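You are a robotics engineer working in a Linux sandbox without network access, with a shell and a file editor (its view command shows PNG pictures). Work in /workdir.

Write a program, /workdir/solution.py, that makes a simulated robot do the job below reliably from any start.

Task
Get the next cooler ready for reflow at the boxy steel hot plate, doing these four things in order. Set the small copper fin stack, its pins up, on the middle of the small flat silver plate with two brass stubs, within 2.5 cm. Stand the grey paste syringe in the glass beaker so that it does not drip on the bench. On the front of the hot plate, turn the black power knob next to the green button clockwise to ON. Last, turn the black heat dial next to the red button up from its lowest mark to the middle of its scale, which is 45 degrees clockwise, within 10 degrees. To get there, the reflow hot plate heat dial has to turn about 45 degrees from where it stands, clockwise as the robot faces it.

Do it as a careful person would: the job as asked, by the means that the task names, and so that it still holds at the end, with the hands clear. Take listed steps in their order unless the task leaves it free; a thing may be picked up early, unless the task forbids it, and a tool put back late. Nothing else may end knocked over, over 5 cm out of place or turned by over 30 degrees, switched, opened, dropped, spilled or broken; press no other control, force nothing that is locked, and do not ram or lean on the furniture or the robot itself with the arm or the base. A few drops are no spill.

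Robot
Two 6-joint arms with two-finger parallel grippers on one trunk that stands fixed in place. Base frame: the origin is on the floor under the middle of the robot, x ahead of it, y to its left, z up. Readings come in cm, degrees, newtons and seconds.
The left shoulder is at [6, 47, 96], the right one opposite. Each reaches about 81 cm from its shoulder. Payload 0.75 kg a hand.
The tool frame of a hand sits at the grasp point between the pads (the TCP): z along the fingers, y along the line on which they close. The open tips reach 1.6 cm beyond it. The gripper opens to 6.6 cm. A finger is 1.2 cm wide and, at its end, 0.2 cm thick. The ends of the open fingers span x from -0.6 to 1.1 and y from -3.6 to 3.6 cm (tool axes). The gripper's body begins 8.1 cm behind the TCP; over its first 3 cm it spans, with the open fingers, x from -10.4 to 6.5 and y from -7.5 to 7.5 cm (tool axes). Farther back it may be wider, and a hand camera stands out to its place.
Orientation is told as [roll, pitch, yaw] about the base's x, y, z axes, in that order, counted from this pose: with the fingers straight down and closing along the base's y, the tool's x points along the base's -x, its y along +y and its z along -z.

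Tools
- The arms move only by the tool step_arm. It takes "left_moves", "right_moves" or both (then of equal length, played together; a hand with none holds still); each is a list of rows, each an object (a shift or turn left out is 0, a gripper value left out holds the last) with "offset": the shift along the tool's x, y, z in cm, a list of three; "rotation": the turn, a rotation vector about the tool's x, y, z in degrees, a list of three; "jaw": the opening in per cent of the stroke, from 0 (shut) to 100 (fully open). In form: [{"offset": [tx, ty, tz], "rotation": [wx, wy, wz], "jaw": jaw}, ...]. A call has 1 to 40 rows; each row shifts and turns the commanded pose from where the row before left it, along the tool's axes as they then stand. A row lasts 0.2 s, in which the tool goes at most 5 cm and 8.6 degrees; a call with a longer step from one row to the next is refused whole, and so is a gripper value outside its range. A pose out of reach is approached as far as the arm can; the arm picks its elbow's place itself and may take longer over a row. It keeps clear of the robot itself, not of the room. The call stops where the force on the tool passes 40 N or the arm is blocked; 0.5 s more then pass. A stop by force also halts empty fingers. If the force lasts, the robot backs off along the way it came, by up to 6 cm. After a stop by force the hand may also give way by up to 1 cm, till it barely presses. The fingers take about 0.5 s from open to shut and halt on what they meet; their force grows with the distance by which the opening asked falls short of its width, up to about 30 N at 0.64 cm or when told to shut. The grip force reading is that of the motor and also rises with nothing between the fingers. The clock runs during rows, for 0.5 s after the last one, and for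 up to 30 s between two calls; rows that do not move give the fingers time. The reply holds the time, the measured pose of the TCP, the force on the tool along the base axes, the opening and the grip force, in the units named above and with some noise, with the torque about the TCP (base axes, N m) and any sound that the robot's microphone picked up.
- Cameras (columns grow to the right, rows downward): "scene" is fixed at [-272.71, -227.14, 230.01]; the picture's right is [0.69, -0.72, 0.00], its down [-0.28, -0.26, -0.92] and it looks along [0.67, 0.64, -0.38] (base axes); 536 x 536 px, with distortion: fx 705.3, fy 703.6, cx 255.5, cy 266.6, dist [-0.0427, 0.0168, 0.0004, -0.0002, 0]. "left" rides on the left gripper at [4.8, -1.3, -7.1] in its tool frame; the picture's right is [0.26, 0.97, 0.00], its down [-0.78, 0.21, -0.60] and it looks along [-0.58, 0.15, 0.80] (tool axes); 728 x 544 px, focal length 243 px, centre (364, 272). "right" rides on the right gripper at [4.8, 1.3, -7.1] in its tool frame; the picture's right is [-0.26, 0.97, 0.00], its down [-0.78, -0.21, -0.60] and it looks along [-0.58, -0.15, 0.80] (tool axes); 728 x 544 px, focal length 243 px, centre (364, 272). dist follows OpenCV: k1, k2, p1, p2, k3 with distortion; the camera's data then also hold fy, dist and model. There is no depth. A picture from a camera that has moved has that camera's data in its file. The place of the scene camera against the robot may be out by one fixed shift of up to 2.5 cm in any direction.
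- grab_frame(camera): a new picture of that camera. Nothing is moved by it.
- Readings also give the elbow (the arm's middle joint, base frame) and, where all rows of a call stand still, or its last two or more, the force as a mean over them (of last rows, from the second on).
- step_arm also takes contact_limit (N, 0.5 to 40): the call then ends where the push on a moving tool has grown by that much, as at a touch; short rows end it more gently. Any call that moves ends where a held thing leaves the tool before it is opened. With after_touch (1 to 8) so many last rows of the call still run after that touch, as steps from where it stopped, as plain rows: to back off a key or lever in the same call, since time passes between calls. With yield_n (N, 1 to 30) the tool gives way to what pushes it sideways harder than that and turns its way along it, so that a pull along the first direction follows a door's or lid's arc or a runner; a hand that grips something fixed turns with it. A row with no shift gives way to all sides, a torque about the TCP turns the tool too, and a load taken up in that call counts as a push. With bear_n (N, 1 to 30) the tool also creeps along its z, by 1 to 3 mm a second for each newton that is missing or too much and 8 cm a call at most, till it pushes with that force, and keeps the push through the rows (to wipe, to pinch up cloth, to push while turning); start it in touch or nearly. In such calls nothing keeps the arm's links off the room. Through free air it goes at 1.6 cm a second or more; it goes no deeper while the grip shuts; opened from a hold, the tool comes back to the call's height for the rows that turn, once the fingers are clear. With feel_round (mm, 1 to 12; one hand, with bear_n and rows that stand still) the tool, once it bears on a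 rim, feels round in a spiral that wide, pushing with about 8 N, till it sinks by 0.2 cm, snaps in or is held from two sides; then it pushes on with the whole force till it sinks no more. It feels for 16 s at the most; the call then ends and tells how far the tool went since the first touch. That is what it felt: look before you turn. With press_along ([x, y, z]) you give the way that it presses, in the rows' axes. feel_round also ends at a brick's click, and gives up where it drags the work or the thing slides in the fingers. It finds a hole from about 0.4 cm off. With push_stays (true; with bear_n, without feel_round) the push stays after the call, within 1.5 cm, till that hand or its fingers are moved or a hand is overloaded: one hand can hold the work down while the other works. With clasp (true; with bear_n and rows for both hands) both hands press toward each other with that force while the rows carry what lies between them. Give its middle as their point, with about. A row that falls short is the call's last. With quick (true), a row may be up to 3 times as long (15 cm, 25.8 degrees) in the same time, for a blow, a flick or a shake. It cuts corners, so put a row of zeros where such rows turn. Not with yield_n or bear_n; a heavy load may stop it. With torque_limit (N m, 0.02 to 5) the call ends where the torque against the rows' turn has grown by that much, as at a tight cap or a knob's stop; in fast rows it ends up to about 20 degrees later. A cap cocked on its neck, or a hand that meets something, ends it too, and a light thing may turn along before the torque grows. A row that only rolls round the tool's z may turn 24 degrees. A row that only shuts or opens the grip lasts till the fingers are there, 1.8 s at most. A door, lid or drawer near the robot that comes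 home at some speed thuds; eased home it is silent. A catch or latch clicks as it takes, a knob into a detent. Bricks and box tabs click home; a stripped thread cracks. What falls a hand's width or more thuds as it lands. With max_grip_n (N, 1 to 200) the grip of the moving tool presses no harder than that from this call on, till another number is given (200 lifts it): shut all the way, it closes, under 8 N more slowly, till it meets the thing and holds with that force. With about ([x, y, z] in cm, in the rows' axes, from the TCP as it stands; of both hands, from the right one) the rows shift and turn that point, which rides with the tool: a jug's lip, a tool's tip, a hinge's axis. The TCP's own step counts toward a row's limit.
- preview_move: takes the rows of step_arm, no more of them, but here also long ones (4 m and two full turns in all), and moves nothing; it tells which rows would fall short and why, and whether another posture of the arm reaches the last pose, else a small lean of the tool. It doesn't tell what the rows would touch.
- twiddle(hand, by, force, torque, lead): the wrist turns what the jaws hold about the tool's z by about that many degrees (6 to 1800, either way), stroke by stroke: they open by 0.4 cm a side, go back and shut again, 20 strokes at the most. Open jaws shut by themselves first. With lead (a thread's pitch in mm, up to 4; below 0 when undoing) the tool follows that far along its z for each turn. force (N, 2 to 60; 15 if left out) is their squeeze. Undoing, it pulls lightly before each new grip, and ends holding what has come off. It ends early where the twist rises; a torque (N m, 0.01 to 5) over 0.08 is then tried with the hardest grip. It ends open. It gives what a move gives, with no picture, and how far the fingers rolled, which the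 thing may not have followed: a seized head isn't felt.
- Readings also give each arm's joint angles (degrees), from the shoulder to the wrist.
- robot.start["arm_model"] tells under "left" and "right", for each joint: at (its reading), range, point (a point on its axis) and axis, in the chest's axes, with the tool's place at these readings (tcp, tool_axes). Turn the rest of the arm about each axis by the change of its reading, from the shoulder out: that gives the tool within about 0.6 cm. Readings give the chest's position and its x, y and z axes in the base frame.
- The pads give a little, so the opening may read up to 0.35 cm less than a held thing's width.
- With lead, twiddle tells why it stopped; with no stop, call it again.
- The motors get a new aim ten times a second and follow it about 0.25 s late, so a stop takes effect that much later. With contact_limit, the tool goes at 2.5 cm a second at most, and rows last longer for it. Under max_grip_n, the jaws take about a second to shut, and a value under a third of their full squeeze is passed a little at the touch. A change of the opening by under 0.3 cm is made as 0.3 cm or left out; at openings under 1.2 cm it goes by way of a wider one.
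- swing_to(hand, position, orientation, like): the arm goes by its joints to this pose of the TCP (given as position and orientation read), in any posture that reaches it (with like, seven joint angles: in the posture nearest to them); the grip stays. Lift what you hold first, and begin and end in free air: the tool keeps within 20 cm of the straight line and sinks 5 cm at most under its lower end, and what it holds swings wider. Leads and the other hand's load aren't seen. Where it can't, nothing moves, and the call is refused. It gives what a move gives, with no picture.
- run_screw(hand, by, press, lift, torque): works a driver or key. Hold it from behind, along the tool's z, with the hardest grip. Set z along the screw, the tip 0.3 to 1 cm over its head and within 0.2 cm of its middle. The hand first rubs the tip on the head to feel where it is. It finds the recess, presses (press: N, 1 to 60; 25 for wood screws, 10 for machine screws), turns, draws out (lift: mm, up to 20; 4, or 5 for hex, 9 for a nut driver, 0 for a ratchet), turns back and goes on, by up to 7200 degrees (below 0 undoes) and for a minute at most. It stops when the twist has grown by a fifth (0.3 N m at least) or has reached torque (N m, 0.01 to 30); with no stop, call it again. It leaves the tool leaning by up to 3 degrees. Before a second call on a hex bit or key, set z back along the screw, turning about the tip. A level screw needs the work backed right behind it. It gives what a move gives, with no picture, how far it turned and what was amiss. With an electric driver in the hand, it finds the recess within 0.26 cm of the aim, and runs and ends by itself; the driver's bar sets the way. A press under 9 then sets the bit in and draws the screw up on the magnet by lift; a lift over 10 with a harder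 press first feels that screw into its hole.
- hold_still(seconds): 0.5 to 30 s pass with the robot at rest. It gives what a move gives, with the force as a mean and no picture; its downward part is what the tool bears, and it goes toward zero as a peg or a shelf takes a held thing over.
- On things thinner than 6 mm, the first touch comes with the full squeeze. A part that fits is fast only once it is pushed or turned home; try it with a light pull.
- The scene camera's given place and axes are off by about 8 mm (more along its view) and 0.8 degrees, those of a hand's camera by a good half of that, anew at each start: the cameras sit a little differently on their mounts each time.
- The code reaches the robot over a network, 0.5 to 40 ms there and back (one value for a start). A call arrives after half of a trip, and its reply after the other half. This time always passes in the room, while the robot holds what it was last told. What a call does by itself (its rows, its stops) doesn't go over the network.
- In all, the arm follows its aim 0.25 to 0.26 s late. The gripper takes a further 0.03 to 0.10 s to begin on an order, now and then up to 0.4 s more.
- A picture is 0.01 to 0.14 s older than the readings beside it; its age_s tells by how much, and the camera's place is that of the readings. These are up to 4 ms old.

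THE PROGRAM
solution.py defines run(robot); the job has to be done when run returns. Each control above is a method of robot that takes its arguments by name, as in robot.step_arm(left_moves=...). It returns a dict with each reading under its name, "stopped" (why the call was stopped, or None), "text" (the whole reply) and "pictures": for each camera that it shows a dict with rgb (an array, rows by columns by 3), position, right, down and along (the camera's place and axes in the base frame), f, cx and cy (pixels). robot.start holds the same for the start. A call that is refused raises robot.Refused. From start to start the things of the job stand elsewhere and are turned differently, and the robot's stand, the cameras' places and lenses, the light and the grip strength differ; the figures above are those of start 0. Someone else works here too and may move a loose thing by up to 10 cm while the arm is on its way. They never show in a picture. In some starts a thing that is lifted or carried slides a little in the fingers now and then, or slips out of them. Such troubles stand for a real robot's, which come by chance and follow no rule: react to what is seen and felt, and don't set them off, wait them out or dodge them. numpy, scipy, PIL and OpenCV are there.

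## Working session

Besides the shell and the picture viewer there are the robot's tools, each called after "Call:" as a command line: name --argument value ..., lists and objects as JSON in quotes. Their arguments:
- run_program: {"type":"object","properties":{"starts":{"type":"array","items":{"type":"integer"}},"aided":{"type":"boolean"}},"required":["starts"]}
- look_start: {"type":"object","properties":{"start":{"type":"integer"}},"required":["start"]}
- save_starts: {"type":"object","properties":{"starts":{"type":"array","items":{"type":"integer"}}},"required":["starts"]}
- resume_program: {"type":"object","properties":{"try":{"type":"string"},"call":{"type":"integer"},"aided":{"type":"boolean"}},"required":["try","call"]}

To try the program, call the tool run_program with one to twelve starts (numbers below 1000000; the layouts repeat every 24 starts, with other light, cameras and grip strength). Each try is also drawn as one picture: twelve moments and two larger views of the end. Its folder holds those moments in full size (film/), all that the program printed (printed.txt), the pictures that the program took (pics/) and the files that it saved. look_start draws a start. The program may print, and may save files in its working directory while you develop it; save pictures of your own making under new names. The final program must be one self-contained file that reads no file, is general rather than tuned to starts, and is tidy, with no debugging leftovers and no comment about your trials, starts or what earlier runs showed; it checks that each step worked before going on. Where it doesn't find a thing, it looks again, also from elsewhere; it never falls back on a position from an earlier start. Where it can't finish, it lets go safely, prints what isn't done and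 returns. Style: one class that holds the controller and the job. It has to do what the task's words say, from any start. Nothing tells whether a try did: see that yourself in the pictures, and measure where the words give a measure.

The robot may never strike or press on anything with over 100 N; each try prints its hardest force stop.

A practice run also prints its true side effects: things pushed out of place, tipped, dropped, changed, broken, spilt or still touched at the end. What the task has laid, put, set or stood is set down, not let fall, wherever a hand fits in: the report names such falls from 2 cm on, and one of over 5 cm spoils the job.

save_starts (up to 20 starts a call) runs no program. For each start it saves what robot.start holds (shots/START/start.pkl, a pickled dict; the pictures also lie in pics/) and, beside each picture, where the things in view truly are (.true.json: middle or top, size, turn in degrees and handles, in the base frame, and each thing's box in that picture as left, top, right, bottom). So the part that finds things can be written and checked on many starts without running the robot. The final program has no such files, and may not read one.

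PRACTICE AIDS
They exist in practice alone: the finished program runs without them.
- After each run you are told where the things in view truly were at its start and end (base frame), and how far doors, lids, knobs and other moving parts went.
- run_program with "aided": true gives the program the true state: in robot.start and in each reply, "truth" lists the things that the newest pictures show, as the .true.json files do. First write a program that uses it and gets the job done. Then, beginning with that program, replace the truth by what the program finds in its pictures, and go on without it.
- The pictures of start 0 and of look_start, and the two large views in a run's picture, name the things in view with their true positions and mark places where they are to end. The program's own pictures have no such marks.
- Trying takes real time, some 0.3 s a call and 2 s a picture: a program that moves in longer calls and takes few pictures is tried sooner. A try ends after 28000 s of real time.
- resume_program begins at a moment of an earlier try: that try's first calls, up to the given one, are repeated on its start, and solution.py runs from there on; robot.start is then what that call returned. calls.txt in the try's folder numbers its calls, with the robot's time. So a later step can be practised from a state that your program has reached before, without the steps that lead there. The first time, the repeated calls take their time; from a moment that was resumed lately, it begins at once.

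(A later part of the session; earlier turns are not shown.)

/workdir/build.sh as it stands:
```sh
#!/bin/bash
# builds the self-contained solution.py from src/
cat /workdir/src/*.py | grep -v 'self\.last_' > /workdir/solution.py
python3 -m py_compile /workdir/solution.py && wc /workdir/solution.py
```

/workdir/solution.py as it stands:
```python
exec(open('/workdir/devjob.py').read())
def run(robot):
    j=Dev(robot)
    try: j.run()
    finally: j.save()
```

```bash
cd /workdir && ./build.sh && awk 'length>120' solution.py | head && sed -n 1,420p solution.py
```

```text
 1533  9419 79199 /workdir/solution.py
"""Gets a cooler ready for reflow with two arms and their hand cameras.

Lengths are in cm, angles in degrees, poses are 4 x 4 matrices. The job is planned in the bench
frame: its origin lies on the bench under the middle of the hot plate's front panel, x runs into
the panel, y to the left and z up. The place of a loose thing is (x, y, yaw, z, roll, pitch).
"""
from contextlib import suppress
from functools import cache, partial
from itertools import combinations_with_replacement, product, takewhile
from types import SimpleNamespace

import cv2
import numpy as np
from scipy import fft
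from scipy.optimize import least_squares
from scipy.spatial.transform import Rotation

X, Y, Z = range(3)
inv = np.linalg.inv
norm = np.linalg.norm


def shift(x=0.0, y=0.0, z=0.0):
    pose = np.tile(np.eye(4), np.broadcast(x, y, z).shape + (1, 1))
    pose[..., X, 3], pose[..., Y, 3], pose[..., Z, 3] = x, y, z
    return pose


def turn(axis, degrees):
    angle = np.radians(degrees)
    i, j = (axis + 1) % 3, (axis + 2) % 3
    pose = np.tile(np.eye(4), np.shape(angle) + (1, 1))
    pose[..., i, i] = pose[..., j, j] = np.cos(angle)
    pose[..., j, i], pose[..., i, j] = np.sin(angle), -np.sin(angle)
    return pose


def about(point, rotation):
    return shift(*point) @ rotation @ shift(*-point)


def screw(vector):
    """The pose for a shift and a rotation vector."""
    pose = shift(*vector[:3])
    pose[:3, :3] = Rotation.from_rotvec(vector[3:], degrees=True).as_matrix()
    return pose


def unscrew(pose):
    return np.r_[pose[:3, 3], Rotation.from_matrix(pose[:3, :3]).as_rotvec(degrees=True)]


def lying(x, y, yaw, z=0.0, roll=0.0, pitch=0.0):
    """The pose for a place."""
    return shift(x, y, z) @ turn(X, roll) @ turn(Y, pitch) @ turn(Z, yaw)


def carry(pose, points):
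    return np.asarray(points) @ np.swapaxes(pose[..., :3, :3], -1, -2) + pose[..., None, :3, 3]


def grid(*axes):
    return np.array(list(product(*axes)), float)


def disc(axis, level, size, centre=(0.0, 0.0), count=20):
    angle = np.linspace(0, 2 * np.pi, count, endpoint=False)
    return np.insert(size * np.c_[np.cos(angle), np.sin(angle)] + centre, axis, level, axis=1)


def arc(y, x):
    return np.degrees(np.arctan2(y, x))


def wrap(angle, period=360.0):
    return (angle + period / 2) % period - period / 2


def excess(values):
    return np.maximum(values, 0.0)


# The arms.
SIDE = {"left": 1, "right": -1}
OTHER = {"left": "right", "right": "left"}
SHOULDER = {hand: np.array([6.0, 47.0 * side, 96.0]) for hand, side in SIDE.items()}
UPPER_ARM, ELBOW_SET, FOREARM, HAND = 30.0, 5.96, 30.0, 19.97
JOINT_LOW = np.array([-120.0, -95.0, 31.0, -165.0, 14.0, -165.0])
JOINT_HIGH = np.array([120.0, 66.0, 165.0, 165.0, 120.0, 165.0])
DOWN = turn(Y, 180.0)
STROKE, TIP = 6.6, 1.6

# The shoulder gives so many degrees per N cm, and sags so many per cm of the arm's radius. To rise or to sink,
# its command has to lead by a fixed part and by a part that grows with the radius.
SHOULDER_GIVE, SAG = 0.0037, 0.022
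SHOULDER_LEAD, LEAD_PER_CM = np.array([-0.2, 0.35]), np.array([-0.045, -0.013])

# How far the six joint readings and the shift and turn of a hand camera's mount may be out.
ARM_DOUBT = np.array([1.2, 1.2, 1.5, 3.0, 2.5, 3.0, 0.45, 0.45, 0.45, 0.3, 0.3, 0.3])


def links(hand, joints):
    """The frames of wrist and tool in the base frame."""
    q, sign = np.moveaxis(joints, -1, 0), -SIDE[hand]
    elbow = shift(*SHOULDER[hand]) @ turn(Z, sign * q[0]) @ turn(Y, q[1]) @ shift(ELBOW_SET, 0, UPPER_ARM)
    wrist = elbow @ turn(Y, q[2]) @ shift(z=FOREARM) @ turn(Z, sign * q[3])
    return wrist, wrist @ turn(Y, q[4]) @ turn(Z, sign * q[5]) @ shift(z=HAND)


def joint_room(joints):
    return np.minimum(joints - JOINT_LOW, JOINT_HIGH - joints).min(axis=-1)


def radius(hand, joints):
    return norm((links(hand, joints)[1][:3, 3] - SHOULDER[hand])[:2])


def hops(hand, path):
    """The tool's shift and turn from each set of joint angles to the next."""
    poses = links(hand, path)[1]
    return np.array([unscrew(hop) for hop in inv(poses[:-1]) @ poses[1:]])


def row(hop):
    return {"offset": hop[:3].tolist(), "rotation": hop[3:].tolist()}


def joints_for(hand, pose):
    """The joint angles for a tool pose in the base frame; past its reach the arm is straight."""
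    x, y, z = np.moveaxis(pose[..., :3, 3] - HAND * pose[..., :3, Z] - SHOULDER[hand], -1, 0)
    upper, crook = np.hypot(UPPER_ARM, ELBOW_SET), arc(ELBOW_SET, UPPER_ARM)
    cosine = (x * x + y * y + z * z - upper ** 2 - FOREARM ** 2) / (2 * upper * FOREARM)
    bend = np.arccos(np.clip(cosine, -1, 1))
    lean = arc(np.hypot(x, y), z) - arc(FOREARM * np.sin(bend), upper + FOREARM * np.cos(bend)) - crook
    elbow, sign = np.degrees(bend) + crook, -SIDE[hand]
    rest = turn(Y, -lean - elbow) @ turn(Z, -arc(y, x)) @ pose
    return np.stack([sign * arc(y, x), lean, elbow, sign * arc(rest[..., 1, 2], rest[..., 0, 2]),
                     np.degrees(np.arccos(np.clip(rest[..., 2, 2], -1, 1))),
                     sign * arc(rest[..., 2, 1], -rest[..., 2, 0])], axis=-1)


HOME = {hand: joints_for(hand, shift(28.0, SHOULDER[hand][Y], 117.0) @ DOWN) for hand in SIDE}


def part(points, channel="grey", inside=1, grain=0.1):
    """A convex piece of an outline, true to within its grain; inside it is lighter (1), darker (-1) or either (0)."""
    return SimpleNamespace(points=np.vstack(points), channel=channel, inside=inside, grain=grain)


# The hot plate.
GREEN, RED = np.array([-0.75, 2.23, 4.8]), np.array([-0.75, -3.4, 4.8])
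BUTTON_WIDTH = 2.3
KNOBS = {"power knob": np.array([0.0, 9.8, 4.67]), "heat dial": np.array([0.0, -10.8, 5.85])}
HOT_PLATE = [
    part([grid([0.0], [-1.8, 8.78], [8.14, 10.81])], inside=-1, grain=0.0),
    part([grid([0.09], [-14.3, 14.3], [1.5, 11.62])], grain=0.0),
    part([grid([2.14], [-13.0, 13.05], [14.87]), grid([26.0], [-13.0, 13.05], [15.08])], inside=0, grain=0.0),
]
SKIRT = [part([disc(X, 0.0, 1.83, count=32), disc(X, -0.8, 1.46, count=32)], inside=-1, grain=0.04)]
POINTER = [part([grid([-2.47], [-0.15, 0.15], [0.26, 1.52])], grain=0.04)]

# What the arms keep off, each a pose and the half sizes of a box that stands on it.
FIXTURES = [
    (shift(13.5), (13.5, 15.0, 6.4)),  # the hot plate's housing
    (shift(14.1), (12.0, 13.0, 7.5)),  # its top
    (shift(-0.5, -0.6, 3.5), (0.5, 4.1, 1.3)),  # its buttons
    (shift(17.0, 4.0, 34.0), (9.0, 12.0, 10.0)),  # the fume nozzle over it
    (shift(22.0, 60.0), (16.0, 24.0, 20.0)),  # the fume extractor
]
TRUNK = shift(-11.0), (30.0, 70.0, 46.5)  # the robot's own stand, in the base frame
FRONT = -30.0  # the x of the bench's front edge


def block(half_length, half_width, bottom, top, middle=0.0):
    return grid([middle - half_length, middle + half_length], [-half_width, half_width], [bottom, top])


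def shell(xs, ys, zs):
    """Points about 1.6 cm apart on the faces of a box."""
    points = grid(*(np.linspace(low, high, int((high - low) / 1.8) + 2) for low, high in (xs, ys, zs)))
    return points[((points == points.min(axis=0)) | (points == points.max(axis=0))).any(axis=1)]


def turned(sizes, count=20):
    """Circles round the lying syringe's axis, with some radius at each x."""
    return [disc(X, x, size, (0.0, BARREL), count) for x, size in sizes.items()]


def patch(x0, x1, y0, y1):
    return grid(np.arange(x0, x1 + 0.01, 0.1), np.arange(y0, y1 + 0.01, 0.1))


def surround(x0, x1, half_width, gap):
    """The inside of a rectangle, followed by a strip beyond each of its sides."""
    w = half_width
    return [patch(x0, x1, -w, w), patch(x0, x1, w + gap, w + gap + 0.7), patch(x0, x1, -w - gap - 0.7, -w - gap),
            patch(x1 + gap, x1 + gap + 0.7, -w, w), patch(x0 - gap - 0.7, x0 - gap, -w, w)]


# The loose things. Each is spotted by its patches at some level, and counts as found once the share `proof` of its
# outline is met. One that is carried has a width, an opening for the jaws, a tilt that it may take, and a skin.
STACK, PLATE, SYRINGE, BEAKER = "fin stack", "cold plate", "syringe", "beaker"
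STACK_HEIGHT, PLATE_HEIGHT, BARREL, RIM, RIM_HEIGHT = 2.3, 1.4, 0.9, 3.5, 9.45
THINGS = {
    STACK: SimpleNamespace(
        parts=[part([block(4.0, 3.0, 0.0, 0.3)], "copper"), part([block(3.5, 2.5, 0.3, STACK_HEIGHT)], "copper")],
        level=1.0, patches=surround(-3.7, 3.7, 2.7, 0.8), period=180.0, proof=0.5,
        width=5.0, jaw=STROKE, sway=21.0, skin=shell((-4.0, 4.0), (-3.0, 3.0), (0.0, STACK_HEIGHT))),
    PLATE: SimpleNamespace(
        parts=[part([block(5.0, 3.5, PLATE_HEIGHT, PLATE_HEIGHT)])],
        level=PLATE_HEIGHT, patches=surround(-4.7, 4.7, 3.2, 0.7), period=180.0, proof=0.62),
    SYRINGE: SimpleNamespace(
        parts=[part(turned({-5.0: BARREL, 3.0: BARREL, 3.8: 0.25})), part([block(0.15, 1.5, 0.0, 1.8, -5.15)]),
               part(turned({3.8: 0.2, 5.3: 0.2}))],
        level=1.0, patches=surround(-5.0, 3.4, 0.5, 0.8)[:3] + [patch(4.0, 5.3, 0.7, 1.3), patch(-6.8, -6.0, -1, 1)],
        period=360.0, proof=0.62, width=2 * BARREL, jaw=3.6, sway=54.0,
        skin=np.vstack(turned({-5.3: 1.5, **dict.fromkeys(np.linspace(-5.0, 3.0, 6), BARREL), 5.3: 0.2}, 8))),
    BEAKER: SimpleNamespace(
        parts=[part([disc(Z, RIM_HEIGHT, RIM + 0.12, count=32)], "lines")],
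        level=RIM_HEIGHT, patches=[disc(Z, 0, size, count=200)[:, :2] for size in (RIM, RIM - 0.7, RIM + 0.7)],
        period=0.01, proof=0.48),
}
UNCOVERED = 0.75  # the share of the plate's outline that shows with the stack on it
BULK = {STACK: (4.0, 3.0, STACK_HEIGHT / 2), PLATE: (5.5, 3.5, PLATE_HEIGHT / 2), SYRINGE: (5.3, 1.2, BARREL)}
CELL = 0.25
MAP_X, MAP_Y = np.arange(-36.0, 12.0, CELL), np.arange(-48.0, 48.0, CELL)
MAP = np.dstack(np.meshgrid(MAP_X, MAP_Y, [0.0], indexing="ij"))
OFF_LIMITS = (MAP[..., X] > -1.0) & (abs(MAP[..., Y]) < 16.0) | (MAP[..., X] < FRONT) | (abs(MAP[..., Y]) > 40.0)

# A finger, with y counted from its pad: its outline toward the camera, and its hull.
FINGER_EDGE = np.array([[-1.79, 0.43, -2.95], [-0.18, 0.0, 1.58], [0.82, 0.03, 1.64], [1.19, 1.11, -0.45]])
FINGER = np.vstack([grid([-0.2, 0.85], [0.0, 0.2], [TIP]), grid([-1.1, 1.3], [0.2, 1.25], [-1.0]),
                    grid([-2.0, 1.9], [0.5, 2.1], [-3.5]), grid([-2.4, 2.9], [0.7, 2.5], [-5.2])])
KNUCKLE = grid([-2.4, 2.9], [0.0, 2.6], [-4.6, -7.0])


def fingers(points, width):
    return [(points + [0, width / 2, 0]) * [1, side, 1] for side in (1, -1)]


def finger_distance(points, width):
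    """About how far points in the tool frame lie from the fingers."""
    x, y, z = points[..., X], abs(points[..., Y]) - width / 2, points[..., Z]
    low, high = FINGER[-4::-4], FINGER[::-4]
    x0, y0, x1, y1 = (np.interp(z, edge[:, Z], edge[:, axis]) for edge in (low, high) for axis in (X, Y))
    return np.max([x0 - x, x - x1, y0 - y, y - y1, z - TIP], axis=0)


TIPS = shift(0.33, 0.0, TIP)
FINGER_SKIN = np.vstack([FINGER[:12] + share * (FINGER[4:] - FINGER[:12]) for share in (0.0, 0.33, 0.67)]
                        + [FINGER[12:], grid([-1.8, 2.0], [0.0, 2.5], [-6.8])])
BODY = np.vstack([shell((-1.5, 1.5), (-7.5, 7.5), (-9.3, -7.6)), shell((-3.6, 3.2), (-3.5, 3.5), (-13.0, -8.5)),
                  shell((-11.3, -6.3), (-2.3, 2.3), (-14.3, -9.3)), shell((4.0, 6.5), (-2.5, 2.5), (-9.5, -7.2))])


def box_distance(points, pose, half):
    """How far points are from a box of some half sizes that stands on a pose."""
    into = inv(pose @ shift(z=half[Z]))
    beyond = abs(into[:3, :3] @ points.reshape(-1, 3).T + into[:3, 3:]) - np.c_[list(half)]
    return (norm(excess(beyond), axis=0) + np.minimum(beyond.max(axis=0), 0)).reshape(points.shape[:-1])


def pointing(azimuth, tilt, roll=0.0):
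    """The tool turned so that it points by tilt from straight down toward azimuth, its camera underneath."""
    return turn(Z, azimuth) @ turn(Y, -np.asarray(tilt)) @ DOWN @ turn(Z, roll)


# Grasps. A hand comes up to each along its fingers, from RUN_UP away.
RUN_UP = 6.0
SYRINGE_END, FLANGE_HEIGHT, RELEASE_JAW = 5.3, 10.7, 4.0
SYRINGE_LEANS = (0, -12, 12, -22, 22, -30, 30)


def stack_grasps():
    """Grasps across the fins in the stack's frame, and what each costs for being slanted or off the middle."""
    flip, tilt, along = grid((0, 180), (-12, 0, 12, 24, 34, 44), (0.0, -1.0, -2.0)).T
    tips = shift(along, 0.0, 0.7 + 0.5 * abs(np.sin(np.radians(tilt))))
    return SimpleNamespace(poses=turn(Z, flip) @ tips @ pointing(0.0, tilt) @ inv(TIPS),
                           costs=((tilt / 40) ** 2 + along ** 2) / 2)


def syringe_grasps():
    """Grasps across the barrel, best just below the flange. Each is a hold that leans about the barrel's axis."""
    flip, slant, spare, lean = grid((1, -1), np.arange(-20, 41, 10), (0.0, 1.2, 3.2, 5.2), SYRINGE_LEANS).T
    along = np.minimum(-4.15 + spare + 1.6 * np.tan(np.radians(excess(slant + 19))), 2.2)
    holds = shift(along) @ pointing(90 + 90 * flip, -flip * slant) @ inv(TIPS)
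    leaning = turn(X, lean) @ holds
    tips = carry(leaning, np.vstack(fingers(FINGER, THINGS[SYRINGE].jaw)))
    depths = shift(z=(tips[..., Z].min(axis=1) + BARREL) / -leaning[:, Z, Z])
    return SimpleNamespace(poses=shift(z=BARREL) @ leaning @ depths, holds=holds @ depths, near_flange=spare < 2.0,
                           costs=(slant / 40) ** 2 + (lean / 16) ** 2 + np.minimum(spare, 1.0))


GRASPS = {STACK: stack_grasps(), SYRINGE: syringe_grasps()}
KNOB_JAW = 4.0


def knob_holds():
    """Holds on the pointer's half of a knob's blade, in the blade's frame, and what each costs for being askew."""
    skew, tilt, roll = grid(np.arange(-30, 31, 7.5), (15, 20, 25, 30, 40, 50, 60, 70, 80), (0, 180)).T
    depth = 0.5 + 0.5 * np.cos(np.radians(tilt))
    holds = shift(-1.8, 0.0, 0.8) @ pointing(skew, tilt, roll) @ inv(TIPS) @ shift(z=depth)
    front = carry(holds, np.vstack(fingers(FINGER[:4], 0.6 * KNOB_JAW)))[..., X].max(axis=1)
    return shift(np.minimum(-1.3 - front, 0.0)) @ holds, (skew / 15) ** 2 + ((tilt - 65) / 35) ** 2 + roll / 180


KNOB_HOLDS, KNOB_HOLD_COSTS = knob_holds()


def blade(pivot, angle):
    """The frame of a knob's blade, z along its pointer, when it is turned by some angle from its lowest mark."""
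    return shift(*pivot) @ turn(X, np.asarray(angle) - 45.0)


def knob_pushes(pivot, angles, attitudes):
    """For each angle and attitude, the pose in which the shut fingertips lie behind the pointer's end of the blade."""
    turns = turn(X, 45.0 - angles)[:, None] @ attitudes
    outline = np.linspace(FINGER[:4], FINGER[4:8], 14).reshape(-1, 3)
    x, y, z = np.moveaxis(carry(turns, np.vstack(fingers(outline, 0.0))), -1, 0)
    depth = -1.25 - x.max(axis=-1)
    beside = x + depth[..., None] > -2.3
    rise = 0.7 - np.where(beside, z, np.inf).min(axis=-1)
    side = 0.4 - np.where(beside & (z + rise[..., None] < 1.55), y, np.inf).min(axis=-1)
    return blade(pivot, angles)[:, None] @ shift(depth, side, rise) @ turns


# Pictures.
def sample(image, pixels):
    pixels = pixels.astype(np.float32)
    return cv2.remap(image, pixels[..., 0], pixels[..., 1], cv2.INTER_LINEAR)


def seek_edge(image, free, pixels, normals, reach, inside):
    """How far along each normal the best edge lies, and how strong it is (-1 where it is hidden)."""
    steps = np.arange(-reach - 1.5, reach + 1.6, 0.5)
    track = pixels[:, None] + steps[:, None] * normals[:, None]
    profile = sample(image, track)
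    slope = profile[:, :-4] - profile[:, 4:]
    slope = slope * inside if inside else abs(slope)
    best = slope[:, 1:-1].argmax(axis=1) + 1
    before, peak, after = (slope[np.arange(len(best)), best + i] for i in (-1, 0, 1))
    seen = sample(free, track).min(axis=1) > 0.99
    offset = steps[best + 2] + 0.25 * np.clip((before - after) / np.minimum(before - 2 * peak + after, -1e-6), -1, 1)
    return offset, np.where(seen, excess(peak) * (peak >= np.maximum(before, after)), -1.0)


def soften(errors):
    """Residuals whose squares make a Cauchy loss."""
    return np.sign(errors) * np.sqrt(np.log1p(errors ** 2))


class Trouble(Exception):
    """A step of the job cannot be finished."""


class Slip(Exception):
    """What a hand carried has left its fingers."""


class Job:
    def __init__(self, robot):
        self.robot = robot
        self.reading = dict(robot.start)
        self.views = []
        self.optics = {hand: robot.start["pictures"][hand] for hand in SIDE}
        self.mount = {hand: inv(self.read_pose(hand)) @ self.read_camera(self.optics[hand]) for hand in SIDE}
        self.hands = []
        self.errors = {hand: np.zeros(12) for hand in SIDE}
        self.finger_marks = {}
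        self.stand = np.zeros(4)
        self.strain = {hand: np.zeros(6) for hand in SIDE}
        self.held = {hand: None for hand in SIDE}
        self.taken = None
        self.places = {}
        self.sought = set()
        self.pivots = dict(KNOBS)
        self.flange = None
        self.slack = 4.0

    # Readings

    def read_pose(self, hand):
        roll, pitch, yaw = self.reading[f"{hand}_orientation"]
        return shift(*self.reading[f"{hand}_position"]) @ turn(Z, yaw) @ turn(Y, pitch) @ turn(X, roll) @ DOWN

    @staticmethod
    def read_camera(picture):
        pose = shift(*picture["position"])
        pose[:3, :3] = np.column_stack([picture["right"], picture["down"], picture["along"]])
        return pose

    def joints(self, hand):
        return joints_for(hand, self.read_pose(hand))

    def width(self, hand):
        return self.reading[f"{hand}_grip_width"]

    @property
    def bench(self):
        x, y, z, yaw = self.stand
        return lying(x, y, yaw, z)

    def tool(self, hand, joints=None):
        """Where the tool truly is in the bench frame at these joint readings, or at the present ones."""
        joints = self.joints(hand) if joints is None else joints
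        return inv(self.bench) @ links(hand, joints + self.errors[hand][:6])[1]

    def aim_for(self, hand, pose):
        """The joint readings at which the tool truly has this pose."""
        return joints_for(hand, self.bench @ pose) - self.errors[hand][:6]

    def follow(self, hand, poses):
        """The same for a series of poses from the present one on, with no joint going the long way round."""
        return list(np.unwrap([self.joints(hand), *self.aim_for(hand, np.array(poses))], period=360.0, axis=0)[1:])

    def lens(self, hand):
        return self.mount[hand] @ screw(self.errors[hand][6:])

    def camera(self, view):
        return self.tool(view.hand, view.joints) @ self.lens(view.hand)
```

```bash
cd /workdir && sed -n 420,800p solution.py
```

```text
        return self.tool(view.hand, view.joints) @ self.lens(view.hand)

    def project(self, hand, camera, points):
        """The pixels at which a hand's camera sees points; its pose is given in their frame."""
        local, optics = carry(inv(camera), points), self.optics[hand]
        return local[..., :2] / np.maximum(local[..., 2:], 0.3) * optics["f"] + [optics["cx"] - 0.5, optics["cy"] - 0.5]

    def pixels(self, view, points):
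        return self.project(view.hand, self.camera(view), points)

    def shade(self, view, points):
        return sample(view.grey, self.pixels(view, points))

    # Pictures and calibration

    def snap(self, hand):
        """A new view, with channels for brightness, for copper and for the thin dark lines of glass."""
        picture = self.robot.grab_frame(camera=hand)["pictures"][hand]
        colour = cv2.GaussianBlur(np.asarray(picture["rgb"], np.float32), (0, 0), 0.7)
        view = SimpleNamespace(hand=hand, joints=self.joints(hand), marks=np.zeros((0, 6)), free=self.free_pixels(hand),
                               colour=colour.astype(np.uint8), grey=np.log(colour.mean(axis=2) + 25.0))
        samples = colour[::4, ::4][view.free[::4, ::4] > 0]
        tint = np.median(samples / (samples.mean(axis=1, keepdims=True) + 1.0), axis=0)
        red, green, blue = np.moveaxis(colour / tint, 2, 0)
        warmth = np.minimum(red - (green + blue) / 2, 3 * (red - green) - 1.5 * excess(green - blue))
        view.copper = np.clip(warmth / (red + 30.0), 0.0, 0.25) * 2
        view.lines = np.minimum(cv2.morphologyEx(view.grey, cv2.MORPH_BLACKHAT, np.ones((9, 9), np.uint8)), 0.35)
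        self.views.append(view)
        return view

    def forget_pictures(self):
        """Keeps of the views so far only what the calibration needs."""
        self.views = [SimpleNamespace(hand=view.hand, joints=view.joints, marks=view.marks) for view in self.views]

    def free_pixels(self, hand, with_load=True):
        """The mask of the pixels that the fingers and their load leave free."""
        hidden = np.zeros(np.shape(self.optics[hand]["rgb"])[:2], np.uint8)
        load = [self.held[hand]] if with_load and self.held[hand] is not None else []
        for points in fingers(FINGER, self.width(hand)) + fingers(KNUCKLE, self.width(hand)) + load:
            cv2.fillConvexPoly(hidden, cv2.convexHull(self.project(hand, self.lens(hand), points).astype(np.int32)), 1)
        return 1.0 - cv2.dilate(hidden, np.ones((9, 9), np.uint8)).astype(np.float32)

    def find_buttons(self, view):
        """The pixels of the green and the red button and the bench origin that they imply, or None."""
        red, green, blue = np.moveaxis(view.colour, 2, 0) + 0.5
        camera, optics = self.bench @ self.camera(view), self.optics[view.hand]
        blobs = []
        for own, other, purity in ((green, red, 0.2), (red, green, 0.5)):
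            tinted = own - np.maximum(other, blue) > purity * (own + 25)
            _, _, stats, centres = cv2.connectedComponentsWithStats(tinted.astype(np.uint8))
            blobs.append([(centre, area) for centre, (_, _, w, h, area) in zip(centres[1:], stats[1:])
                          if area > 25 and area > 0.55 * w * h and max(w, h) < 2.2 * min(w, h)])
        best, least = None, 1.0
        for pair in product(*blobs):
            pixels, areas = (np.array(values) for values in zip(*pair))
            rays = np.c_[(pixels - [optics["cx"], optics["cy"]]) / optics["f"], np.ones(2)] @ camera[:3, :3].T
            depths = np.linalg.lstsq((rays * [[1], [-1]]).T, GREEN - RED, rcond=None)[0]
            depth = depths.mean()
            if not 10 < depth < 80:
                continue
            sizes = np.sqrt(areas * 4 / np.pi / norm(rays, axis=1)) * depth / optics["f"] / BUTTON_WIDTH
            misfit = norm(depths[0] * rays[0] - depths[1] * rays[1] - GREEN + RED) / 1.5
            misfit += abs(np.log(sizes / 0.85)).max()
            if misfit < least:
                best, least = (pixels, camera[:3, 3] + depth * rays[0] - GREEN), misfit
        return best

    def mark_fingers(self, hand):
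        """Fits the camera's place on the hand to the outline of the open fingers."""
        views = [view for view in self.views if view.hand == hand]
        image = np.clip(np.max([view.grey for view in views], axis=0), np.log(60), np.log(150))
        shares = np.linspace(0.12, 0.88, 8)[:, None]
        points, normals = [], []
        for corners in fingers(FINGER_EDGE, self.width(hand)):
            pixels = self.project(hand, self.mount[hand], corners)
            for i in range(3):
                normal = (pixels[i + 1] - pixels[i])[::-1] * [-1, 1]
                points += list(corners[i] + shares * (corners[i + 1] - corners[i]))
                normals += [normal / norm(normal) * np.sign(normal @ (pixels[i] - pixels.mean(axis=0)))] * len(shares)
        points, normals = np.array(points), np.array(normals)
        tries = grid(*[np.arange(-1.5, 1.6, 0.2)] * 3)
        pixels = self.project(hand, self.mount[hand] @ shift(*tries.T), points)
        contrast = np.clip(sample(image, pixels + 4 * normals) - sample(image, pixels - 4 * normals), -0.4, 0.4)
        self.errors[hand][6:9] = tries[np.argmax(contrast.sum(axis=1) - 0.1 * (tries ** 2).sum(axis=1))]
        for reach in (10, 6, 4, 3):
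            pixels = self.project(hand, self.lens(hand), points)
            offset, strength = seek_edge(image, np.ones_like(image), pixels, normals, reach, -1)
            self.finger_marks[hand] = np.c_[points, normals, (pixels * normals).sum(axis=1) + offset][strength > 0.06]
            self.adjust(reach / 3)
        for view in views:
            view.free = self.free_pixels(hand)

    def trace(self, view, parts, pose, reach):
        """Seeks the outline of a thing in a view.

        Gives for each outline point a mark (the point in the thing's frame, the edge's normal
        in the picture and its level along that normal), how far off the edge lay, and its strength.
        """
        camera = inv(pose) @ self.camera(view)
        shapes = [(piece, self.project(view.hand, camera, piece.points).astype(np.float32)) for piece in parts
                  if carry(inv(camera), piece.points)[:, Z].min() > 1.0]
        found = [np.zeros((0, 8))]
        for piece, pixels in shapes:
            ring = cv2.convexHull(pixels, returnPoints=False).ravel()
            starts, ends = pixels[ring], pixels[np.roll(ring, -1)]
            lengths = norm(ends - starts, axis=1)
            run = np.r_[0, np.cumsum(lengths)]
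            count = int(np.clip(run[-1] / 4, 8, 70))
            marks = (np.arange(count) + 0.5) * run[-1] / count
            edge = np.searchsorted(run, marks) - 1
            share = ((marks - run[edge]) / lengths[edge])[:, None]
            points = piece.points[ring[edge]] * (1 - share) + piece.points[np.roll(ring, -1)[edge]] * share
            normals = (ends - starts)[edge, ::-1] * [1, -1] / lengths[edge, None]
            spots = self.project(view.hand, camera, points)
            zoom = np.maximum(piece.grain * self.optics[view.hand]["f"] / carry(inv(camera), points)[:, Z:], 1.0)
            image = getattr(view, piece.channel)
            offset, strength = seek_edge(image, view.free, spots, normals * zoom, reach, piece.inside)
            outer = np.ones(count, bool)
            for other, corners in shapes:
                if other is not piece and other.inside == piece.inside:
                    hull = cv2.convexHull(corners)
                    outer &= [cv2.pointPolygonTest(hull, tuple(spot), True) < -1.0 for spot in spots]
            marks = np.c_[points, normals / zoom, (spots * normals / zoom).sum(axis=1) + offset, offset, strength]
            found.append(marks[outer])
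        return np.vstack(found)

    def misses(self, hand, cameras, marks):
        """By how many pixels the points of some marks miss their edges."""
        pixels = self.project(hand, cameras, marks[:, None, :3])[:, 0]
        return (pixels * marks[:, 3:5]).sum(axis=1) - marks[:, 5]

    def adjust(self, scale):
        """Fits the joint offsets, the camera mounts and the bench frame to all marks."""
        groups = []
        for hand in SIDE:
            views = [view for view in self.views if view.hand == hand]
            if views:
                groups.append((hand, np.array([view.joints for view in views]),
                               np.repeat(np.arange(len(views)), [len(view.marks) for view in views]),
                               np.vstack([view.marks for view in views])))
        before = self.stand.copy()

        def residuals(values):
            self.errors, self.stand = {"left": values[:12], "right": values[12:24]}, values[24:]
            errors = []
            for hand, joints, owners, marks in groups:
                errors.append(self.misses(hand, (self.tool(hand, joints) @ self.lens(hand))[owners], marks))
                if hand in self.finger_marks:
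                    errors.append(self.misses(hand, self.lens(hand), self.finger_marks[hand]))
            return np.r_[soften(np.concatenate(errors) / scale), values[:24] / np.tile(ARM_DOUBT, 2),
                         (values[24:27] - before[:3]) / 30.0, values[27] / 5.0]

        residuals(least_squares(residuals, np.r_[self.errors["left"], self.errors["right"], self.stand],
                                method="lm", x_scale=1.0, ftol=1e-4, max_nfev=600).x)

    def align(self, views, reaches):
        """Refines the calibration with the edges of the hot plate in these views."""
        for reach in reaches:
            for view in views:
                marks = self.trace(view, HOT_PLATE, np.eye(4), reach)
                view.marks = marks[marks[:, 7] > 0.06, :6]
            self.adjust(max(reach / 4, 0.6))

    def calibrate(self):
        """Calibrates on the buttons first, and then on the hot plate's edges."""
        sightings = [(view, self.find_buttons(view)) for view in self.views]
        sightings = [(view, found) for view, found in sightings if found]
        self.stand[:3] = np.median([found[1] for _, found in sightings], axis=0)
        for hand in self.hands:
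            self.mark_fingers(hand)
        for view, (pixels, _) in sightings:
            marks = np.c_[np.repeat([GREEN, RED], 2, axis=0), np.tile(np.eye(2), (2, 1)), pixels.ravel()]
            view.marks = np.tile(marks, (4, 1))
        for scale in (20.0, 5.0, 2.0):
            self.adjust(scale)
        self.align(self.views, (10, 7, 5, 3, 2))

    # Finding the loose things

    def overhead(self, views, channel, level):
        """A map of one channel at a level above the bench, against its background; unseen cells are NaN."""
        layers = []
        for view in views:
            pixels = self.pixels(view, MAP + [0, 0, level])
            layer = np.where(sample(view.free, pixels) > 0.99, sample(getattr(view, channel), pixels), np.nan)
            if np.isfinite(layer).any():
                layers.append(layer - np.nanmedian(layer))
        layers = np.sort(layers + [np.full(MAP.shape[:2], np.nan)], axis=0)
        counts = np.isfinite(layers).sum(axis=0)[None]
        middles = np.concatenate([np.maximum(counts - 1, 0) // 2, counts // 2])
        return np.take_along_axis(layers, middles, 0).mean(axis=0)

    def spot(self, name, views, height, within):
        """The likeliest few places (x, y, yaw) of a thing, within some distance of its last place."""
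        thing = THINGS[name]
        chart = self.overhead(views, thing.parts[0].channel, thing.level + height)
        spectrum = fft.rfft2(np.clip(np.nan_to_num(chart), -0.1, 0.45).astype(np.float32))
        yaws, scores = np.arange(0.0, thing.period, 10.0), []
        for yaw in yaws:
            means = []
            for points in thing.patches:
                kernel = np.zeros(chart.shape, np.float32)
                np.add.at(kernel, tuple(np.rint(-turn(Z, yaw)[:2, :2] @ points.T / CELL).astype(int)), 1 / len(points))
                means.append(fft.irfft2(spectrum * fft.rfft2(kernel)))
            scores.append(means[0] - (np.max(means[1:], axis=0) + np.mean(means[1:], axis=0)) / 2)
        scores = np.array(scores)
        scores[:, OFF_LIMITS] = -1.0
        if name in self.places:
            scores[:, norm(MAP[..., :2] - self.places[name][:2], axis=-1) > within] = -1.0
        places = []
        for _ in range(5):
            k, i, j = np.unravel_index(scores.argmax(), scores.shape)
            places.append(np.array([MAP_X[i], MAP_Y[j], yaws[k]]))
            near = np.hypot(MAP[..., X] - MAP_X[i], MAP[..., Y] - MAP_Y[j]) < 3.0
            scores[(abs(wrap(yaws - yaws[k], thing.period)) < 55)[:, None, None] & near] = -1.0
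        return places

    def fit(self, parts, views, pose_of, values, doubt, reaches=(9, 6, 4, 2)):
        """Fits the values that pose a thing to its edges; also gives the share of its outline that was met."""
        def misses(trial):
            return np.concatenate([self.misses(view.hand, inv(pose_of(trial)) @ camera, found)
                                   for camera, view, found in zip(cameras, views, strong)])

        def residuals(trial):
            return np.r_[soften(misses(trial) / max(reach / 3, 1.0)), (trial - values) / doubt]

        cameras = [self.camera(view) for view in views]
        for reach in reaches:
            marks = [self.trace(view, parts, pose_of(values), reach) for view in views]
            strong = [found[found[:, 7] > 0.04] for found in marks]
            values = least_squares(residuals, values.copy(), method="lm", x_scale=1.0, ftol=1e-3).x
        seen = sum((found[:, 7] >= 0).sum() for found in marks)
        return values, (abs(misses(values)) < 1.5).sum() / max(seen, 0.75 * max(map(len, marks)), 20)

    def level(self, name, place):
        """The height of what a thing rests on at some place."""
        if name != STACK or PLATE not in self.places:
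            return 0.0
        x, y, _ = carry(inv(lying(*self.places[PLATE])), [[*place[:2], 0.0]])[0]
        return PLATE_HEIGHT if abs(x) < 5.0 and abs(y) < 3.5 else 0.0

    def find(self, name, views, within):
        """The place of a thing in these views, or None. In doubt, it lies flat, and where it was."""
        def tried(start, doubt=(1.0, 1.0, 10.0)):
            free, fixed = np.split(start, [len(doubt)])
            place, share = self.fit(thing.parts, views, lambda values: lying(*values, *fixed), free, doubt)
            return share, np.r_[place, fixed]

        thing = THINGS[name]
        starts = [[np.r_[place, level, 0.0, 0.0] for place in self.spot(name, views, level, within)]
                  for level in ((0.0, PLATE_HEIGHT) if name == STACK else (0.0,))]
        fits = [tried(start) for start in np.vstack(starts) if self.level(name, start) == start[3]]
        if name in GRASPS and name in self.places and len(views) > 1:
            askew = [tried(best, (1.0, 1.0, 10.0, 1.0, 8.0, 8.0)) for best, *_ in starts]
            fits += [(share - 0.15, place) for share, place in askew if place[3] > 0.3]
        if name in self.places:
            share, place = tried(self.places[name])
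            if name == PLATE and STACK in self.places and self.places[STACK][3] > 0:
                share /= UNCOVERED
            fits.append((share + 0.15 * (share > thing.proof), place))
        share, place = max(fits, key=lambda result: result[0])
        return place if share > thing.proof else None

    def find_flange(self, views):
        """Where the syringe's white flange stands over the beaker's rim in all these views, or None."""
        azimuth, aside = grid(np.arange(0, 360, 10), np.arange(1.0, 3.3, 0.4)).T
        spots = lying(*self.places[BEAKER][:2], azimuth) @ shift(aside, 0.0, FLANGE_HEIGHT)
        middle, ring = (carry(spots, disc(Z, 0.0, size)) for size in (0.55, 2.2))
        contrasts = []
        for view in views:
            contrast = np.quantile(self.shade(view, middle), 0.25, axis=1) - np.median(self.shade(view, ring), axis=1)
            seen = sample(view.free, self.pixels(view, middle)).min(axis=1) > 0.99
            contrasts.append(np.where(seen, contrast, np.nan))
        contrast = np.nan_to_num(np.min(contrasts, axis=0))
        return spots[contrast.argmax(), :3, 3] if contrast.max() > 0.25 else None

    def find_hold(self, hand, views, hold):
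        """The tool's pose on the held syringe by the edges of its barrel, or None if it has not slid from this hold."""
        slides = grid(np.arange(-0.6, 2.1, 0.2), np.arange(-30, 16, 3), np.arange(-0.15, 0.16, 0.03),
                      np.arange(-2.0, 2.1, 0.5))
        depth, pitch, aside, yaw = slides.T
        pads, lens, free = TIPS @ shift(z=-0.8), self.lens(hand), self.free_pixels(hand, with_load=False)
        poses = pads @ shift(0.0, aside, depth) @ turn(Y, pitch) @ turn(Z, yaw) @ inv(hold @ pads)
        axes = carry(poses, grid(np.linspace(-3.0, 2.8, 20), [0.0], [0.0]))
        across = np.cross(poses[:, :3, X], lens[:3, 3] - poses[:, :3, 3])[:, None]
        scores = -0.1 * ((slides / [1.0, 15.0, 0.18, 2.4]) ** 2).sum(axis=1)
        for side, view in product((across, -across), views):
            inner, outer = (self.project(hand, lens, axes + size * side / norm(side, axis=2, keepdims=True))
                            for size in (BARREL - 0.03, BARREL + 0.03))
            contrast = (sample(view.grey, inner) - sample(view.grey, outer)) * (sample(free, outer) > 0.99)
            contrast = np.minimum(abs(contrast.reshape(len(poses), -1, 4).mean(axis=2)), 0.2)
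            scores += np.log1p(contrast / 0.03).mean(axis=1) / len(views)
        unmoved = scores[(abs(depth) < 0.5) & (abs(pitch) < 5)].max()
        return inv(poses[scores.argmax()]) if scores.max() > unmoved + 0.3 else None

    def find_pointer(self, name, view):
        """The angle of a knob in a view from the front, or None. Also corrects the place of its pivot."""
        def pose_of(values):
            return blade(KNOBS[name] + camera[:3, :2] @ values[:2], values[2])

        camera = self.camera(view)
        sight = KNOBS[name] - camera[:3, 3]
        if sight[X] < 0.5 * norm(sight):
            return None
        skirt, _ = self.fit(SKIRT, [view], pose_of, np.zeros(3), [0.5, 0.5, 1.0], (8, 5, 3))
        tries = skirt + grid((-0.12, 0.0, 0.12), (-0.12, 0.0, 0.12), np.arange(-9, 100, 3))
        poses, line = np.array([pose_of(trial) for trial in tries]), grid([-2.47], [0.0], np.linspace(0.4, 1.4, 6))
        left, middle, right = (self.shade(view, carry(poses, line + [0.0, y, 0.0])) for y in (-0.28, 0.0, 0.28))
        contrast = np.quantile(middle - np.maximum(left, right), 0.3, axis=1)
        values, share = self.fit(POINTER, [view], pose_of, tries[contrast.argmax()], [0.3, 0.3, 6.0], (3, 2, 2))
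        if contrast.max() < 0.25 or share < 0.35 or norm(values[:2] - skirt[:2]) > 0.4:
            return None
        self.pivots[name] = pose_of((values + skirt) / 2)[:3, 3]
        return values[2]
    # Clearance

    def distance(self, points, ignore=()):
        """How far points in the bench frame are from the nearest obstacle."""
        boxes = [*FIXTURES, (inv(self.bench) @ TRUNK[0], TRUNK[1])]
        boxes += [(shift(*(pivot + [-1.35, 0.0, -1.7])), (1.35, 1.7, 1.7))
                  for name, pivot in KNOBS.items() if name not in ignore]
        boxes += [(self.pose(name), half) for name, half in BULK.items() if name in self.places and name not in ignore]
        gaps = [box_distance(points, pose, half) for pose, half in boxes]
        if "bench" not in ignore:
            gaps.append(points[..., Z] - (0.0 if BEAKER in self.places else RIM_HEIGHT))
        if BEAKER in self.places and BEAKER not in ignore:
            aside = norm(points[..., :2] - self.places[BEAKER][:2], axis=-1) - RIM
            above = points[..., Z] - RIM_HEIGHT
            gaps.append(np.hypot(excess(aside), excess(above)) - excess(-np.maximum(aside, above)) - 0.5)
        if self.flange is not None and BEAKER not in ignore:
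            gaps.append(norm((points - self.flange) * [1.0, 1.0, 1.6], axis=-1) - 1.7)
        return np.min(gaps, axis=0) - self.slack

    def clearance(self, hand, joints, width=STROKE, load=None, ignore=()):
        """The least gap of arm, hand and load at each set of joint readings, less what their place is in doubt."""
        wrist, tool = (inv(self.bench) @ frame for frame in links(hand, joints + self.errors[hand][:6]))
        skin = np.vstack(fingers(FINGER_SKIN, width) + [BODY] + ([] if load is None else [load]))
        gaps = self.distance(carry(tool, skin), ignore) - np.clip(-0.1 * skin[:, Z], 0.0, 0.8)
        forearm, neck = carry(wrist, grid([0], [0], np.arange(-30, 1, 3))), carry(tool, grid([0], [0], [-17, -14]))
        arm = np.concatenate([forearm, neck], axis=-2)
        return np.minimum(gaps.min(axis=-1), self.distance(arm, ignore).min(axis=-1) - 5.0)

    def rate(self, hand, poses, width=STROKE, load=None, ignore=(), wanted=1.5):
        """A cost for each pose that grows near the joints' limits and near obstacles, and is infinite beyond."""
        joints = self.aim_for(hand, poses)
        room = joint_room(joints)
        cost = np.full(room.shape, np.inf)
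        reached = np.flatnonzero(room > 0)
        for start in range(0, len(reached), 40):
            some = reached[start:start + 40]
            gap = self.clearance(hand, joints[some], width, load, ignore)
            tightness = excess(1 - gap / wanted) ** 2 + excess(1 - room[some] / 20) ** 2
            cost[some] = np.where(gap > 0, 3 * tightness, np.inf)
        return cost

    # Moving

    def step(self, hand, rows):
        self.reading.update(self.robot.step_arm(**{f"{hand}_moves": rows}))
        stopped = self.reading["stopped"]
        if self.held[hand] is not None and (self.width(hand) < BARREL or "left the tool" in str(stopped)):
            raise Slip
        return not stopped

    def wind(self, hand):
        """How far the shoulder's command is ahead of its reading, by the torque that shows in the force."""
        wrist = links(hand, self.joints(hand))[0][:3, 3] - SHOULDER[hand]
        axis = np.cross([0.0, 0.0, 1.0], wrist) / norm(wrist[:2])
        torque = np.cross(wrist, self.reading[f"{hand}_ft_force"]) @ axis
        return -SHOULDER_GIVE * torque - SAG * radius(hand, self.joints(hand))

    def drive(self, hand, path, pace, press=0.0):
        """Takes the arm through a list of joint readings, bearing down with some force; False if it was stopped.

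        Friction holds the shoulder until its command leads by enough, so that lead is added to the rows.
        """
        def leads(joints):
            return SHOULDER_LEAD + (LEAD_PER_CM + SHOULDER_GIVE * press) * radius(hand, joints)

        start, shoulder = self.joints(hand), np.eye(6)[1]
        lead = min(self.wind(hand), leads(start)[1]) if press else np.clip(self.wind(hand), *leads(start))
```

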